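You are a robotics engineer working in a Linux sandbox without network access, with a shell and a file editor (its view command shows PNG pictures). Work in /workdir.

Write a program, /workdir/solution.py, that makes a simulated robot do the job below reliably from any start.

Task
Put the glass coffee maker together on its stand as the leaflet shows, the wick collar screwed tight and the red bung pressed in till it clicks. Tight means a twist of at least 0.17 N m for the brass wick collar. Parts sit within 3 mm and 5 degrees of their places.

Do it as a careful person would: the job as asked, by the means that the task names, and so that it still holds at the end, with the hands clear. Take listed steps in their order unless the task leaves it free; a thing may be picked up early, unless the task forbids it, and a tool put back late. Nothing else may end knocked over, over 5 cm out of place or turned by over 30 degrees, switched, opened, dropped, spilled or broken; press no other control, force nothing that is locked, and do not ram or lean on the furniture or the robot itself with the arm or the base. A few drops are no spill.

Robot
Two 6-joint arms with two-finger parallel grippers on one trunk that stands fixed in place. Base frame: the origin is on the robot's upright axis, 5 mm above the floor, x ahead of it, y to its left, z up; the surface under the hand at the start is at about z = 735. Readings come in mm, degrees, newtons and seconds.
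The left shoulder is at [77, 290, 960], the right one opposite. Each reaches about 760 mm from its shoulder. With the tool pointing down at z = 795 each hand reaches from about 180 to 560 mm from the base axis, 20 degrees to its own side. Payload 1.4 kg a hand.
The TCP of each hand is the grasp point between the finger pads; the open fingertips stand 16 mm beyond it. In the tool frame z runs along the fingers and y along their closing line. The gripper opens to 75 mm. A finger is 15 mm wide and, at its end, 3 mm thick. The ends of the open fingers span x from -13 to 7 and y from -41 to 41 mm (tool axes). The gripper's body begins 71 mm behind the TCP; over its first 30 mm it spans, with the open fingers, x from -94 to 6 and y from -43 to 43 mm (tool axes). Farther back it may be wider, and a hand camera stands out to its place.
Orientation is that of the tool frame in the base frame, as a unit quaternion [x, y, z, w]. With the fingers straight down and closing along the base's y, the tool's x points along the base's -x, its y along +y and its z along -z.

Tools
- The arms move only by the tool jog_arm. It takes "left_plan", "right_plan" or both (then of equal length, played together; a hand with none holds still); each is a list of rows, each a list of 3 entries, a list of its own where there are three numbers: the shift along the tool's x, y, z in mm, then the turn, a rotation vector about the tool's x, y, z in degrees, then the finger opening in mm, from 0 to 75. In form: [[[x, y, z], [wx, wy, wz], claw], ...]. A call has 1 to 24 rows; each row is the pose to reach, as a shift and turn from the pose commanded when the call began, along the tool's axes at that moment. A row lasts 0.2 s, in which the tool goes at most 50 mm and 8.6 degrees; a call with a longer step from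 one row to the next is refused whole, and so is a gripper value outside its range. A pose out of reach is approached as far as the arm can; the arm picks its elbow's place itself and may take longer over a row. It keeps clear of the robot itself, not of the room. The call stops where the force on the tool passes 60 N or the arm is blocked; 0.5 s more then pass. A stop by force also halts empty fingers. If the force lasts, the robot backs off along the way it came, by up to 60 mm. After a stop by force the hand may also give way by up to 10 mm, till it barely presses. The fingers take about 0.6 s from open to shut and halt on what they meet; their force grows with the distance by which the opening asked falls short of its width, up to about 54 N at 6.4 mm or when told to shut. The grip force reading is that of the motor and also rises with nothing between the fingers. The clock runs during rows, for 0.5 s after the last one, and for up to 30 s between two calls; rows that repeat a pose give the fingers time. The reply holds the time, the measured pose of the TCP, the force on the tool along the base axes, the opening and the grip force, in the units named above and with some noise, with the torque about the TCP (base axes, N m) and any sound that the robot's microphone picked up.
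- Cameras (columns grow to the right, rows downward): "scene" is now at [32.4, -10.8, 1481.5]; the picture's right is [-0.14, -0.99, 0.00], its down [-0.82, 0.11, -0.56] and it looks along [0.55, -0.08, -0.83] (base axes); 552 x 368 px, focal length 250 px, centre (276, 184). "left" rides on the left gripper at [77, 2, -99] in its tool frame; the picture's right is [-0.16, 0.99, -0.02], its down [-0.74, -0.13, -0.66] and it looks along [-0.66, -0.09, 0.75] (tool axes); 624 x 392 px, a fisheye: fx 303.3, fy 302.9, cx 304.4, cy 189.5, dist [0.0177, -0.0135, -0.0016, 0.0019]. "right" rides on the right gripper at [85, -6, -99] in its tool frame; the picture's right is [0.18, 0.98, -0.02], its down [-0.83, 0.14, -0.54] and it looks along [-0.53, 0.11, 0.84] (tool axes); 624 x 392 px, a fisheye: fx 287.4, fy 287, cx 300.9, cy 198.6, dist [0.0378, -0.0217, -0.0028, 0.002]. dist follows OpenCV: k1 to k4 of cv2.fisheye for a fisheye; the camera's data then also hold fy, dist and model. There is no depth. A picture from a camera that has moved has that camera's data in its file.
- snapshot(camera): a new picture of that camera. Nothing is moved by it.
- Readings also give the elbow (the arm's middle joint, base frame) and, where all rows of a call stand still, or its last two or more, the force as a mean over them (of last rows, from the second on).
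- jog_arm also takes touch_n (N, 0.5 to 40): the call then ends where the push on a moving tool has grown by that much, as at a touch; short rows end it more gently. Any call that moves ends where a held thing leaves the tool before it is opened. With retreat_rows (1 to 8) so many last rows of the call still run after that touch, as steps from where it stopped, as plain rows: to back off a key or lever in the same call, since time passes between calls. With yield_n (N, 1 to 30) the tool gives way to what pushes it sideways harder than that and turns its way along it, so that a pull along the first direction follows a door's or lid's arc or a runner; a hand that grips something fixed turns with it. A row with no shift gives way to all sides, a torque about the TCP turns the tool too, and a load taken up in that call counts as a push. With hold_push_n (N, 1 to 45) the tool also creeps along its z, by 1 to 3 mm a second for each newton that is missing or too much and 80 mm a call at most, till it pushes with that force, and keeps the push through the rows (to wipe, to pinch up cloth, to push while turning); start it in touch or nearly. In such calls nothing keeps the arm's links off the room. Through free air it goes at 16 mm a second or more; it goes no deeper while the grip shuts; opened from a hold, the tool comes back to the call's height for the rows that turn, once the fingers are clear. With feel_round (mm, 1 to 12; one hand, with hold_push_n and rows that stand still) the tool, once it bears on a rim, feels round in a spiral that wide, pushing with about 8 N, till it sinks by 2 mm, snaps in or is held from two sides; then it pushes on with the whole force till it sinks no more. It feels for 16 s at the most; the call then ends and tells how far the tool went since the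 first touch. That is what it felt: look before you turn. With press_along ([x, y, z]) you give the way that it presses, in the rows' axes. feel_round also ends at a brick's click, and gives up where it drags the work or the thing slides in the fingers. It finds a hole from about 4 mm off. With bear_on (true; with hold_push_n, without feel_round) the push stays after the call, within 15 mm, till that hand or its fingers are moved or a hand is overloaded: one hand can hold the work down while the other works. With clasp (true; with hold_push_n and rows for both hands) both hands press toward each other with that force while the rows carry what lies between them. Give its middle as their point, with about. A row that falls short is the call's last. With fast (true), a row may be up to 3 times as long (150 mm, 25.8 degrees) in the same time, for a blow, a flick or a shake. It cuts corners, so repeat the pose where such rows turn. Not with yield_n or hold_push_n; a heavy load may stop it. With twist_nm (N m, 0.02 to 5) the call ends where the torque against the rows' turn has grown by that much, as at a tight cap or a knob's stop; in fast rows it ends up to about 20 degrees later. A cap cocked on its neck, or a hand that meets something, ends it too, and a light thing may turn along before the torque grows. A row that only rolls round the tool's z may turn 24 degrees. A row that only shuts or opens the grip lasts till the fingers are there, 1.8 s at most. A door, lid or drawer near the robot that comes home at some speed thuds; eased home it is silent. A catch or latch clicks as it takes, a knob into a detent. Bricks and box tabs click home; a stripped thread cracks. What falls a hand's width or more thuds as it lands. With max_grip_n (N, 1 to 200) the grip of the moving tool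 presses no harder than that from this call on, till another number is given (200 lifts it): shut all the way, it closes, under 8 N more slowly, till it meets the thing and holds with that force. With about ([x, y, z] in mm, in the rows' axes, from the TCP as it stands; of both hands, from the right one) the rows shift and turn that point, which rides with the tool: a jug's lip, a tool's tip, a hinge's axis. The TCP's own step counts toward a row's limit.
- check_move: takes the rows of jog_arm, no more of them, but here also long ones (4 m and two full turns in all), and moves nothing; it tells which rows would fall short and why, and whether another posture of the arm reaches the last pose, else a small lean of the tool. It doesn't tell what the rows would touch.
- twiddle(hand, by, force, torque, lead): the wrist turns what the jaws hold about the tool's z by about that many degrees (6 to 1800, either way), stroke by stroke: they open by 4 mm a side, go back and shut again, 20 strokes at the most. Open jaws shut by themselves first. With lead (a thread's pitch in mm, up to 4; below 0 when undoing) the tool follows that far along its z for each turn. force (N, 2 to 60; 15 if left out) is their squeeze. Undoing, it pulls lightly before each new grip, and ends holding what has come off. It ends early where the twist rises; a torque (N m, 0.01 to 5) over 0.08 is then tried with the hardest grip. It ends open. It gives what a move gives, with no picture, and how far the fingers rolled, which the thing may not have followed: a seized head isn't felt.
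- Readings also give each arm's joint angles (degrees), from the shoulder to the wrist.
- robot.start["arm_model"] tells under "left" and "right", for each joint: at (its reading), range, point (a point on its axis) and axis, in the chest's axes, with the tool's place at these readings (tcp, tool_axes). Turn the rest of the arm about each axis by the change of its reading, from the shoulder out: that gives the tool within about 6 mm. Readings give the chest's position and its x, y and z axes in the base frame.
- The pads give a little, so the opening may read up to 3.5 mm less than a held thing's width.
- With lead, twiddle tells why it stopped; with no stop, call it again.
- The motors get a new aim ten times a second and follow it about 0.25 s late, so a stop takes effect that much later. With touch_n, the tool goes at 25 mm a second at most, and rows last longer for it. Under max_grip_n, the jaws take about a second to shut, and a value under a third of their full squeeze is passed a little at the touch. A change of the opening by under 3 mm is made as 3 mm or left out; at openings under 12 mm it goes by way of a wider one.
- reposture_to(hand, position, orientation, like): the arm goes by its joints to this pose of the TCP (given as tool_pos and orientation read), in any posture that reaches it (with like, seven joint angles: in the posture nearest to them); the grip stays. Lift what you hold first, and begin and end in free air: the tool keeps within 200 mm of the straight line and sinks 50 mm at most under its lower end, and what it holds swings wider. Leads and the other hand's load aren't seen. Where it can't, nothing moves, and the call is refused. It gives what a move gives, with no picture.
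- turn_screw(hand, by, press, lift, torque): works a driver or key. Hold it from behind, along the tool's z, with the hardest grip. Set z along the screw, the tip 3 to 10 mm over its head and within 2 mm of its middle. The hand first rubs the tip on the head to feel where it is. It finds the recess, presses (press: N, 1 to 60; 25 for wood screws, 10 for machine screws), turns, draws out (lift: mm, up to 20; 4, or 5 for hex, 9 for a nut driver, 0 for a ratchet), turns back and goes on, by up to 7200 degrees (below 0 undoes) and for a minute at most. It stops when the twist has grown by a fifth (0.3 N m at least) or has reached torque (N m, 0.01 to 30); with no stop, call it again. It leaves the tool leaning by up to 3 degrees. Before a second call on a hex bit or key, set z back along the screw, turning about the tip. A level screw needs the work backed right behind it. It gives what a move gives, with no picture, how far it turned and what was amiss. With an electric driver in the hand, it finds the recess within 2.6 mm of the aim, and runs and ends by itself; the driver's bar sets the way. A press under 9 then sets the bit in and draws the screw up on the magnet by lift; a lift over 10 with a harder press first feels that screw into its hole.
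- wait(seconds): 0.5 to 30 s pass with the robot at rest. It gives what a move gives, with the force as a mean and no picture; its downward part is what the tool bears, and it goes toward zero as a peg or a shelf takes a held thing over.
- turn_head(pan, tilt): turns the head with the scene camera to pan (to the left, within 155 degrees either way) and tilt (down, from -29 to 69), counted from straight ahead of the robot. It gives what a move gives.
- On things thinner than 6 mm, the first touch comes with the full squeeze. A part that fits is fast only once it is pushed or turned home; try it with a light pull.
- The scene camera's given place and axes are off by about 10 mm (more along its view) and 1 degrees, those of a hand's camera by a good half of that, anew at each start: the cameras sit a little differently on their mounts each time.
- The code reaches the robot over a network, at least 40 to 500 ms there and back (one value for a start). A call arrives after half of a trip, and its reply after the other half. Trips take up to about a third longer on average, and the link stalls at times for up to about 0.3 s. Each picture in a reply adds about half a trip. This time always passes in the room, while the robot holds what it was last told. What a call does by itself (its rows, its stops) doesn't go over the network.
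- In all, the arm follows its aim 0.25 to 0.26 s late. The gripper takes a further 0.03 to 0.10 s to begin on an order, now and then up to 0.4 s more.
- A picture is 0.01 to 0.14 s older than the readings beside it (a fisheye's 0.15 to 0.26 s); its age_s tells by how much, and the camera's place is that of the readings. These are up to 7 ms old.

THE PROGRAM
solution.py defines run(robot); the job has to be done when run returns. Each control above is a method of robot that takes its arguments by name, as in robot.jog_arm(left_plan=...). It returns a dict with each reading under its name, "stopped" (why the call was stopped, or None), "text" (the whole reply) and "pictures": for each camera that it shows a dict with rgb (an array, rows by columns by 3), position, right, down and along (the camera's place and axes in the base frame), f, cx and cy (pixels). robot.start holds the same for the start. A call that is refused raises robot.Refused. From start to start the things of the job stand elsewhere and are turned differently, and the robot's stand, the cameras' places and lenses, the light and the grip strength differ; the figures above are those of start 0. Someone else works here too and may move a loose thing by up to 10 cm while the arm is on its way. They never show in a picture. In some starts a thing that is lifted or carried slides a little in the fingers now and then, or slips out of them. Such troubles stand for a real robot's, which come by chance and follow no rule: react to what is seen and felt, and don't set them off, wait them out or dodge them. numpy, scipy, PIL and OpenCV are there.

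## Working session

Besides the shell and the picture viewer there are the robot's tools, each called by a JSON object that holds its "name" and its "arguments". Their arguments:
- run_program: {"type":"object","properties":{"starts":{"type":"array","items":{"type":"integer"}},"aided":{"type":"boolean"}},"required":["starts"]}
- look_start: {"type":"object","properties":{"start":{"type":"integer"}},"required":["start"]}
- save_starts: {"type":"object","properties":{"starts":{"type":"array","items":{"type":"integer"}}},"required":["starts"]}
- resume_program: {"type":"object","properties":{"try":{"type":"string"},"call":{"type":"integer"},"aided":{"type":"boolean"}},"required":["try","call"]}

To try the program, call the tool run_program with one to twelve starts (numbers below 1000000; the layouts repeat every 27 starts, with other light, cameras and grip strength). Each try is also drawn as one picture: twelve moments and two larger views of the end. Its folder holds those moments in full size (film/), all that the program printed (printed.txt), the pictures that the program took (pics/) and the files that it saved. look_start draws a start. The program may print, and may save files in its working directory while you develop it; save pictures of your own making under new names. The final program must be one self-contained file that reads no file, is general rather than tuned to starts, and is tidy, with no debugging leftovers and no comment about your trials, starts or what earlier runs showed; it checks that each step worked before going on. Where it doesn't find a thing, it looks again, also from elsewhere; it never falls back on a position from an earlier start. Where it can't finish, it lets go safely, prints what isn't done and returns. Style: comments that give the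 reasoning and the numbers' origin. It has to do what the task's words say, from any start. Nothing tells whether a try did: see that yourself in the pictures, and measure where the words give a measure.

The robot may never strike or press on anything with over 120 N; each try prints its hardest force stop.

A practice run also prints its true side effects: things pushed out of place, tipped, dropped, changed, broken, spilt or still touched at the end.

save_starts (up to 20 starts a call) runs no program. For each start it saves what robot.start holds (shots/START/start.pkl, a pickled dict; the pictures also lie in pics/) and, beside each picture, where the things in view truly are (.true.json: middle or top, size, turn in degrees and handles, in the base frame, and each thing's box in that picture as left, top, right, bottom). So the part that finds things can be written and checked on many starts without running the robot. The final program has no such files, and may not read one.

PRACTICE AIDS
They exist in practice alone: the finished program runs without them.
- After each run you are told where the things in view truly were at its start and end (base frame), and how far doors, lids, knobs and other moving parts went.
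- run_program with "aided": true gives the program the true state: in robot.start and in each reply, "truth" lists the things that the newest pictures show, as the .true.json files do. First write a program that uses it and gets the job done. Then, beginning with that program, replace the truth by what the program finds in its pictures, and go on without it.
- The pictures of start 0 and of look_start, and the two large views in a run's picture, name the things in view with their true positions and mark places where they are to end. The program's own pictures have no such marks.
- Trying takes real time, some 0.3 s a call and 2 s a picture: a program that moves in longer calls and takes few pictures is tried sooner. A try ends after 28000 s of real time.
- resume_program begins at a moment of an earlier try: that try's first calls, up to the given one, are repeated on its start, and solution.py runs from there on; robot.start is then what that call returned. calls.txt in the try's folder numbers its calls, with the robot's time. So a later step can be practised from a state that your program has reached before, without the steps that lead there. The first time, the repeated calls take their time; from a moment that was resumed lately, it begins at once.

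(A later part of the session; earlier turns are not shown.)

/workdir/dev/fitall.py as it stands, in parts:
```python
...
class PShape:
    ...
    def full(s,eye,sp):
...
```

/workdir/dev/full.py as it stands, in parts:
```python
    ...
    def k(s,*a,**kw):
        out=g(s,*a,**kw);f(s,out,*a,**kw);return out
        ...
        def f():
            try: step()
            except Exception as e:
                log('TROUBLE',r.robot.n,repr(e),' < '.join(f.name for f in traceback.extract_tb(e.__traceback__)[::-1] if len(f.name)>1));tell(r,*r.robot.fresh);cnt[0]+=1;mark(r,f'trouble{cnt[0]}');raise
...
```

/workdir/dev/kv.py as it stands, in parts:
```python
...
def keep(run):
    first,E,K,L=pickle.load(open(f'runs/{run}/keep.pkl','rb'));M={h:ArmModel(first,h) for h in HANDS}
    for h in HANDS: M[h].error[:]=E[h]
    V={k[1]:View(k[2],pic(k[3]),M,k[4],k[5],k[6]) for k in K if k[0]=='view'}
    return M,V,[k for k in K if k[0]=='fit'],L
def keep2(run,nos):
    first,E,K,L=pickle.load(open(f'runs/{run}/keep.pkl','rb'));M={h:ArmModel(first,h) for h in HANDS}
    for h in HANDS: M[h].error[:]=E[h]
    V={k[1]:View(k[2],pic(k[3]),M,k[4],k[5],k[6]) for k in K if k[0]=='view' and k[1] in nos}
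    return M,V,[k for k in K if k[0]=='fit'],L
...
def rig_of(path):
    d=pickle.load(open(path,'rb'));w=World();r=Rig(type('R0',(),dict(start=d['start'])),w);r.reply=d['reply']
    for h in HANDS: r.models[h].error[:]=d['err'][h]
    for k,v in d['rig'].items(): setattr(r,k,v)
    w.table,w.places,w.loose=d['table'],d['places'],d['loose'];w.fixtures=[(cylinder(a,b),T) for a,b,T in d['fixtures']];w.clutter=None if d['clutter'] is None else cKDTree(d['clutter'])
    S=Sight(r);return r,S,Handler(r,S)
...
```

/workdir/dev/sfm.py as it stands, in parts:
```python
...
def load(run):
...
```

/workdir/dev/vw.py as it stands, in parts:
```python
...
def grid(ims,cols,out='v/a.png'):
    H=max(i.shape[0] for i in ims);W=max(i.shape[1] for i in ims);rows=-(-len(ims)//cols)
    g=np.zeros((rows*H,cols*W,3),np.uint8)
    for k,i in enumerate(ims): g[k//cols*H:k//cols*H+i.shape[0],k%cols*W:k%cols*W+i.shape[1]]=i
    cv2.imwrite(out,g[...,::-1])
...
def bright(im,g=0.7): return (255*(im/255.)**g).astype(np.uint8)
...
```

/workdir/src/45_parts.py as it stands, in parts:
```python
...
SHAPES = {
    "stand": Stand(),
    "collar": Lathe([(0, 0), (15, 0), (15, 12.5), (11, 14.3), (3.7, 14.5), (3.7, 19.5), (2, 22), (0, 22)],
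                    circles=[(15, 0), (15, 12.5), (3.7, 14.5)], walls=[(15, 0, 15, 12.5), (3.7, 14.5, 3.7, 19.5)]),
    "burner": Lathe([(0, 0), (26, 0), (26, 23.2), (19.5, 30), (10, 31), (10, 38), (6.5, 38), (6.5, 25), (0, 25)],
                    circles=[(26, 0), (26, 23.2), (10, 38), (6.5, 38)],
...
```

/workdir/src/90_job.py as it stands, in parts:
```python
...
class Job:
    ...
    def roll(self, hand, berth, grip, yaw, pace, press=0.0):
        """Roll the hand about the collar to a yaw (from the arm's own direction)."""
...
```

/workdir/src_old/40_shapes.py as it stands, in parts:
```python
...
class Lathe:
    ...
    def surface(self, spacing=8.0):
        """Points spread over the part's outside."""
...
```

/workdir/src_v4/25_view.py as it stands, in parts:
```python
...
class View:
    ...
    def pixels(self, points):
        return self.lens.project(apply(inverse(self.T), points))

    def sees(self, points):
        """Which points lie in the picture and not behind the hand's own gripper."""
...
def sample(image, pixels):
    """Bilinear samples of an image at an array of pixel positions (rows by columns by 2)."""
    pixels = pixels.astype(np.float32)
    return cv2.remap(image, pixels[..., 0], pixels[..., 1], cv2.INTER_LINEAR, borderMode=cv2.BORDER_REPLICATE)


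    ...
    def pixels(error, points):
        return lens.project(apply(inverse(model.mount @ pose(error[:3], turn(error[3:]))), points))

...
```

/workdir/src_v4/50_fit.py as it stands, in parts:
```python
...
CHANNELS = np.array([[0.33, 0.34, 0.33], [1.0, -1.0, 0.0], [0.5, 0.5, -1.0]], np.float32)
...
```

```bash
cd /workdir && for s in 27 28 29 30 32 33 35 37 38; do echo "$s $(stat -c %y runs/035_start$s/dbg.txt | cut -c12-19) $(grep -v fit runs/035_start$s/dbg.txt | tail -1 | cut -c1-80) | $(cat runs/035_start$s/printed.txt | tr '\n' ';')"; done; stat -c %y runs/035_start{31,34,36}/dbg.txt v/d3.txt; dmesg 2>/dev/null | tail -5; grep -B8 -A12 "^TROUBLE" runs/035_start34/dbg.txt | cut -c1-150; grep -A14 "close_on right funnel" runs/035_start31/dbg.txt | cut -c1-120;  grep -A14 "close_on left globe" runs/035_start31/dbg.txt | cut -c1-120
```

```text
27 09:56:43 2 4s >tour | 
28 09:55:53 2 4s >tour | 
29 09:56:43 2 4s >tour | 
30 09:56:42 2 4s >tour | 
32 09:56:19 2 4s >tour | 
33 09:56:43 2 4s >tour | 
35 09:56:19 2 4s >tour | 
37 09:56:19 2 4s >tour | 
38 09:56:19 2 4s >tour | 
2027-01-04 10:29:39.704170060 +0000
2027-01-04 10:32:35.155450952 +0000
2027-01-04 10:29:41.488324276 +0000
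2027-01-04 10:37:55.142706519 +0000
279 548s >close_on right lamp 58.99568475642631
     fit lamp     [281] d [ 2.4  1.2 -1.1] rot [ 0.  0. -0.] share 0.75 n 271
     fit lamp     [284] d [ 0.4 -0.  -0.2] rot [0. 0. 0.] share 0.66 n 315
   closed True 29.1 | true [329.0, -45.0] foot 747.0 tilt 0 rel -37.0 | true [329.0, -45.0] foot 778.0 tilt 0
     lift F 0.0 [-2.  -1.1 -3.2] z 789 ang 0.8
     lift F 0.6 [-2.1 -0.7 -2.6] z 790 ang 0.8
     lift F 1.2 [-1.1 -0.1 -1.4] z 793 ang 0.3
   ! 290 {'stopped': 'stopped in row 5 (right hand): the held thing left the tool; the commanded pose is now the measured one'}
TROUBLE 290 Dropped('the lamp slipped out of the right hand') feel_loads < jog < follow < lift < pick < fetch < place_lamp < slide_lamp
      truth stand  [498.0, -82.0, 792.0] yaw -59.0 tilt 0 [747.0, 837.0]
      truth burner  [321.0, -52.0, 766.0] yaw 166.0 tilt 0 [747.0, 785.0]
      truth globe  [513.0, 250.0, 810.0] yaw -100.0 tilt 0 [747.0, 872.0]
      truth funnel  [538.0, -354.0, 858.0] yaw -93.0 tilt 0 [762.0, 954.0]
      truth rod  [543.0, -264.0, 813.0] yaw -93.0 tilt 0 [764.0, 862.0]
      truth lid  [423.0, -255.0, 765.0] yaw -85.0 tilt 0 [747.0, 782.0]
      truth collar  [321.0, -52.0, 789.0] yaw 129.0 tilt 0 [778.0, 800.0]
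      truth bung  [362.0, 202.0, 761.0] yaw -90.0 tilt 0 [747.0, 774.0]
== mark trouble1 call 290
   time 564.5
290 564s >recover the lamp slipped out of the right hand
292 568s >refresh
467 839s >close_on right funnel 0.9065049356584082
     fit funnel   [469] d [ 0.1 -0.2  0.7] rot [-0.1 -0.3 -0. ] share 0.70 n 324
     fit funnel   [472] d [ 0.8 -0.4  1.1] rot [-0.5  0.1 -0. ] share 0.65 n 376
   closed True 73.3 | true [562.0, -292.0] foot 750.0 tilt 0
     lift F 0.0 [-0.3 -0.2 -3.4] z 901 ang 0.6
     lift F 0.7 [-0.7 -0.2 -3.6] z 901 ang 0.5
     lift F 1.4 [ 0.7 -0.2 -0.1] z 905 ang 0.2
     lift F 1.4 [ 0.1 -0.1 -1.6] z 923 ang 0.3
     lift F 1.8 [ 0.8 -0.3  0.1] z 944 ang 0.4
     lift F 1.7 [1.1 0.1 1.4] z 965 ang 0.1
     lift F 1.5 [ 0.2  0.4 -1.4] z 984 ang 0.2
     lift F 1.7 [1.4 0.3 0.7] z 1004 ang 0.2
     lift F 1.6 [ 0.7 -0.3 -1. ] z 1017 ang 0.1
484 864s >measure_grip right
     fit funnel   [486] d [ 0.3  0.1 -0.8] rot [-0.1 -1.1  0.3] share 0.51 n 398
337 608s >close_on left globe 1.2273917187180414
     fit globe    [339] d [-0.9  0.1 -0.2] rot [-0. -0.  0.] share 0.52 n 410
     fit globe    [342] d [-0.1 -0.3  0.3] rot [-0. -0.  0.] share 0.52 n 486
   closed True 41.0 | true [517.0, 308.0] foot 735.0 tilt 0
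     lift F 0.0 [-1.2 -0.6 -3.3] z 839 ang 0.8
     lift F 0.7 [0.8 0.  0.4] z 843 ang 0.2
     lift F 0.6 [-1.1 -0.8 -1.2] z 862 ang 0.2
     lift F 0.8 [ 0.2 -0.8  0.2] z 874 ang 0.3
348 623s >measure_grip left
     fit globe    [350] d [2.8 0.1 1. ] rot [ 0.  -0.2 -0. ] share 0.34 n 362
     fit globe    [350] d [ 4.7 -0.1  2.4] rot [ 0.3 -0.9 -0.4] share 0.60 n 404
   grip True [516.4 307.2 759.1] lean 0.9 | true [516.0, 308.0] foot 764.0 tilt 1
350 624s >insert left
350 624s >bring left [489.3  -3.1 807. ]
352 633s >measure_grip left
```

```bash
cd /workdir && sed -n '/^class View/,$p' src/25_view.py | head -60; cat dev/lib.py; python3 - <<'E'
import pickle
first,E,K,L=pickle.load(open('runs/033_start11/keep.pkl','rb'))
print([(k[1],k[2][0]) for k in K if k[0]=='view' and (k[1]<75 or 300<k[1]<410)])
E
```

```text
class View:
    """A picture, with where its camera and both hands were when it was taken."""

    def __init__(self, name, picture, models, joints, widths, loads=()):
        self.name, self.rgb, self.lens = name, np.ascontiguousarray(picture["rgb"]), Lens(picture)
        self.models, self.joints, self.widths, self.loads = models, dict(joints), dict(widths), dict(loads)
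        self.T = camera_pose(picture)
        self.features = self.depth = None
        self.open = np.ones(self.rgb.shape[:2], bool)
        # The square root evens out the contrast of dark and bright things.
        self.smooth = cv2.GaussianBlur(np.sqrt(self.rgb.astype(np.float32) / 255), (0, 0), 0.7)
        self.place()
        if name in HANDS:
            self.mask_gripper()

    def place(self):
        """Work out the true poses of the hands and the camera anew, with the calibration as it stands."""
        self.arms = {hand: self.models[hand].true_chain(self.joints[hand]) for hand in HANDS}
        self.hands = {hand: arm[0] for hand, arm in self.arms.items()}
        if self.name in HANDS:
            self.T = self.hands[self.name] @ self.models[self.name].camera()

    def mask_gripper(self):
        self.depth = gripper_depth(self.lens, self.models[self.name].camera(), self.widths[self.name], self.rgb.shape[:2])
        rows, columns = np.mgrid[:self.rgb.shape[0], :self.rgb.shape[1]]
        self.depth[np.hypot(columns - self.lens.c[0], rows - self.lens.c[1]) > 1.08 * self.lens.f[0]] = 0    # dark corners
        self.open = np.isinf(self.depth)

    def pixels(self, points):
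        return self.lens.project(apply(inverse(self.T), points))

    def sees(self, points):
        """Which points lie in the picture and not behind the hand's own gripper."""
        q = apply(inverse(self.T), points)
        uv = np.round(self.lens.project(q)).astype(int)
        size = np.array(self.rgb.shape[1::-1])
        seen = (q[..., 2] > 5) & ((uv > 2) & (uv < size - 3)).all(-1)
        if self.depth is not None:
            uv = np.clip(uv, 0, size - 1)
            seen &= np.linalg.norm(q, axis=-1) < self.depth[uv[..., 1], uv[..., 0]] - 2
        return seen


def sample(image, pixels):
    """Bilinear samples of an image at an array of pixel positions (rows by columns by 2)."""
    pixels = pixels.astype(np.float32)
    return cv2.remap(image, pixels[..., 0], pixels[..., 1], cv2.INTER_LINEAR, borderMode=cv2.BORDER_REPLICATE)


def peak(profiles):
    """Place of each row's maximum, interpolated by a parabola, and its height."""
    rows = np.arange(len(profiles))
    k = np.clip(profiles.argmax(1), 1, profiles.shape[1] - 2)
    a, b, c = profiles[rows, k - 1], profiles[rows, k], profiles[rows, k + 1]
    return k + np.clip(0.5 * (a - c) / np.minimum(a - 2 * b + c, -1e-9), -1, 1), b


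def fit_mount(model, views):
    """The camera's error from the outline of the open fingers: (six values, information, share fitting).

import glob,pickle,sys,time,os
import numpy as np
np.set_printoptions(precision=2,suppress=True,linewidth=200)
for _f in sorted(glob.glob('/workdir/src/*.py')): exec(compile(open(_f).read(),_f,'exec'))
[(7, 'l'), (10, 'l'), (13, 'l'), (16, 'l'), (19, 'l'), (22, 'l'), (25, 'l'), (28, 'l'), (31, 'l'), (34, 'l'), (37, 'l'), (41, 'r'), (44, 'r'), (47, 'r'), (50, 'r'), (53, 'r'), (56, 'r'), (59, 'r'), (62, 'r'), (65, 'r'), (68, 'r'), (71, 'r'), (302, 'l'), (308, 'l'), (310, 'r'), (314, 'l'), (317, 'l'), (320, 'l'), (323, 'l'), (326, 'l'), (329, 'l'), (333, 'l'), (336, 'l'), (339, 'l'), (342, 'l'), (345, 'l'), (348, 'l'), (351, 'l'), (354, 'l'), (357, 'l'), (361, 'r'), (364, 'r'), (367, 'r'), (370, 'r'), (373, 'r'), (376, 'r'), (379, 'r'), (382, 'r'), (385, 'r'), (388, 'l'), (390, 'r'), (393, 'l'), (396, 'l'), (399, 'l'), (402, 'l'), (405, 'l'), (408, 'l')]
```

```bash
cd /workdir && cat > dev/odd.py <<'E'
exec(open('dev/kv.py').read().split("if __name")[0])
sur=list(range(7,38,3))+list(range(41,72,3));srch=[320,323,326,329];tour=list(range(333,358,3))+list(range(361,386,3))
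M,V,F,L=keep2('033_start11',sur+srch+tour+[314,317]);r,S,H=rig_of('runs/033_start11/state_trouble2.pkl');w=r.world
def cover(views,table):
    cells=np.dstack([*np.mgrid[220:720:4,-560:520:4],np.full((125,270),table+8)])
    total=count=0
    for view in views:
        seen=view.sees(cells)
        if seen[20:100,50:230].sum()>100:
            colour=sample(view.smooth,view.pixels(cells));bare=np.median(colour[20:100,50:230][seen[20:100,50:230]],0)
            odd=np.linalg.norm((colour/bare-1)@CHANNELS.T*[0.5,1,1],axis=-1)
            total,count=total+seen*np.clip(odd/0.06-1,0,1),count+seen
    return total/(count+0.3)
ims=[]
for nos in (sur,srch,srch+[314,317],tour):
    t=time.time();c=cover([V[n] for n in nos],w.table);print(time.time()-t)
    ims.append(cv2.resize(np.dstack([(255*c[::-1,::-1]).astype(np.uint8)]*3),(624,289),interpolation=0))
ims+=[bright(V[n].rgb[::-1,::-1])[40:329] for n in (320,326)]
grid(ims,2)
E
python3 dev/odd.py
```

```text
0.13231372833251953
0.0247652530670166
0.036103248596191406
0.1061704158782959
```

View /workdir/v/a.png

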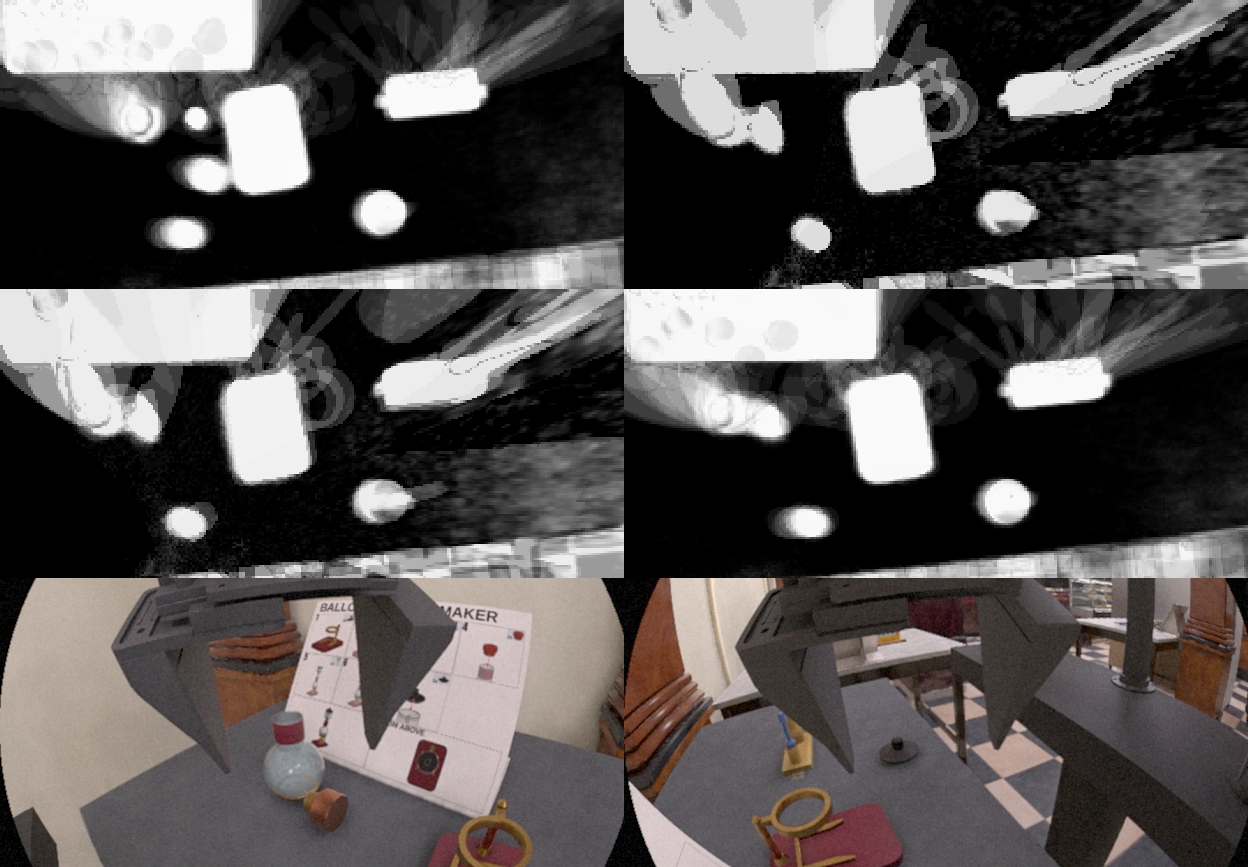

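```bash
cd /workdir && for f in runs/03*/dbg.txt; do awk -v f=$f '/>search/{n=$NF;c=9;next} c>0{c--; if($1=="fit"&&$2==n) print f,n,$(NF-2),$NF}' $f; done | head -40; grep -h "fit stand" runs/031*/dbg.txt | head -0; grep -n "FINGER_" src/25_view.py | head -4
```

```text
runs/031_start1/dbg.txt collar 0.90 71
runs/031_start1/dbg.txt collar 0.87 127
runs/031_start1/dbg.txt collar 0.85 151
runs/031_start2/dbg.txt burner 0.50 489
runs/031_start4/dbg.txt burner 0.74 226
runs/033_start11/dbg.txt globe 0.67 412
runs/033_start11/dbg.txt globe 0.23 663
runs/033_start11/dbg.txt globe 0.55 351
runs/033_start11/dbg.txt lamp 0.20 250
runs/033_start11/dbg.txt lamp 0.23 339
runs/033_start11/dbg.txt lamp 0.23 311
runs/033_start11/dbg.txt lamp 0.22 801
runs/033_start11/dbg.txt lamp 0.28 651
runs/033_start11/dbg.txt lamp 0.24 309
runs/033_start11/dbg.txt lamp 0.25 261
runs/033_start11/dbg.txt lamp 0.22 335
runs/033_start11/dbg.txt lamp 0.25 807
runs/033_start11/dbg.txt lamp 0.26 663
runs/033_start11/dbg.txt lamp 0.25 255
runs/033_start11/dbg.txt lamp 0.24 303
runs/033_start11/dbg.txt lamp 0.26 792
runs/033_start11/dbg.txt lamp 0.27 573
runs/033_start13/dbg.txt collar 0.93 69
runs/033_start13/dbg.txt collar 0.23 110
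runs/033_start13/dbg.txt collar 0.88 126
runs/033_start5/dbg.txt collar 0.75 324
runs/033_start5/dbg.txt collar 0.20 206
runs/033_start5/dbg.txt collar 0.23 204
runs/033_start8/dbg.txt lamp 0.76 728
runs/035_start34/dbg.txt lamp 0.67 690
8:FINGER_OUTLINE = np.array([[-44.6, 1.9, -30.0], [-18.1, 0.15, -0.3], [-5.2, 0.15, 14.2], [5.1, 0.2, 14.2],
11:FINGER_FAR_EDGE = ([-57, -44, -30, -0.3, 14.2], [-94, -66, -44.6, -18.1, -5.2])
12:FINGER_SPLAY = ([-66, 0], [4, 0])
13:FINGER_THICKNESS = ([-66, -47.1, -13.5, 14.2], [27, 21.5, 7.6, 2.7])
```

```bash
cd /workdir && python3 - <<'E'
exec(open('dev/lib.py').read())
for n,s in SHAPES.items():
    if n=='stand': continue
    hull=cv2.convexHull(np.float32(np.vstack([s.outline,s.outline*[-1,1]])))[:,0]
    st=np.roll(hull,-1,0)-hull
    I,J=np.nonzero(s.field<0);zc=((I/4-30)*J).sum()/J.sum()
    out=[]
    for p,d in zip(hull,st):
        if 2*p[0]+d[0]>=0:
            sh=[((np.array([0,z])-p)@d)/(d@d) for z in (zc,s.surface[:,2].mean(),s.height/2)]
            if any(-0.15<x<1.15 for x in sh): out.append('%.0f(%.1f,%.1f,%.1f)'%(abs(np.degrees(np.arctan2(d[1],d[0]))),*sh))
    print(n,'%.0f %.0f'%(zc,s.surface[:,2].mean()),*out)
E
```

```text
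collar 7 9 144(0.6,0.6,0.7) 180(0.5,0.5,0.5) 0(0.5,0.5,0.5) 90(0.6,0.8,0.9)
burner 15 17 140(0.4,0.5,0.6) 180(0.5,0.5,0.5) 0(0.5,0.5,0.5) 90(0.6,0.7,0.8)
lamp 18 21 119(0.3,0.5,0.7) 144(-0.2,-0.1,0.1) 180(0.5,0.5,0.5) 0(0.5,0.5,0.5) 90(0.8,0.9,1.1)
bung 15 14 180(0.5,0.5,0.5) 0(0.5,0.5,0.5) 61(1.3,1.1,1.0) 66(0.3,0.2,0.1) 90(0.1,-0.0,-0.1)
lid 10 10 139(0.8,0.8,0.9) 146(-1.1,-1.0,0.2) 180(0.5,0.5,0.5) 0(0.5,0.5,0.5) 90(1.0,1.1,3.6)
globe 45 53 99(0.7,1.7,2.8) 107(0.1,0.2,0.3) 180(0.5,0.5,0.5) 0(0.5,0.5,0.5) 45(1.0,1.4,2.0) 77(0.7,1.6,2.7) 88(0.7,1.7,2.8)
funnel 140 139 180(0.5,0.5,0.5) 0(0.5,0.5,0.5) 78(1.0,1.0,0.7) 89(0.0,0.0,-0.9)
rod 52 48 94(0.3,0.2,0.2) 180(0.5,0.5,0.5) 0(0.5,0.5,0.5)
```

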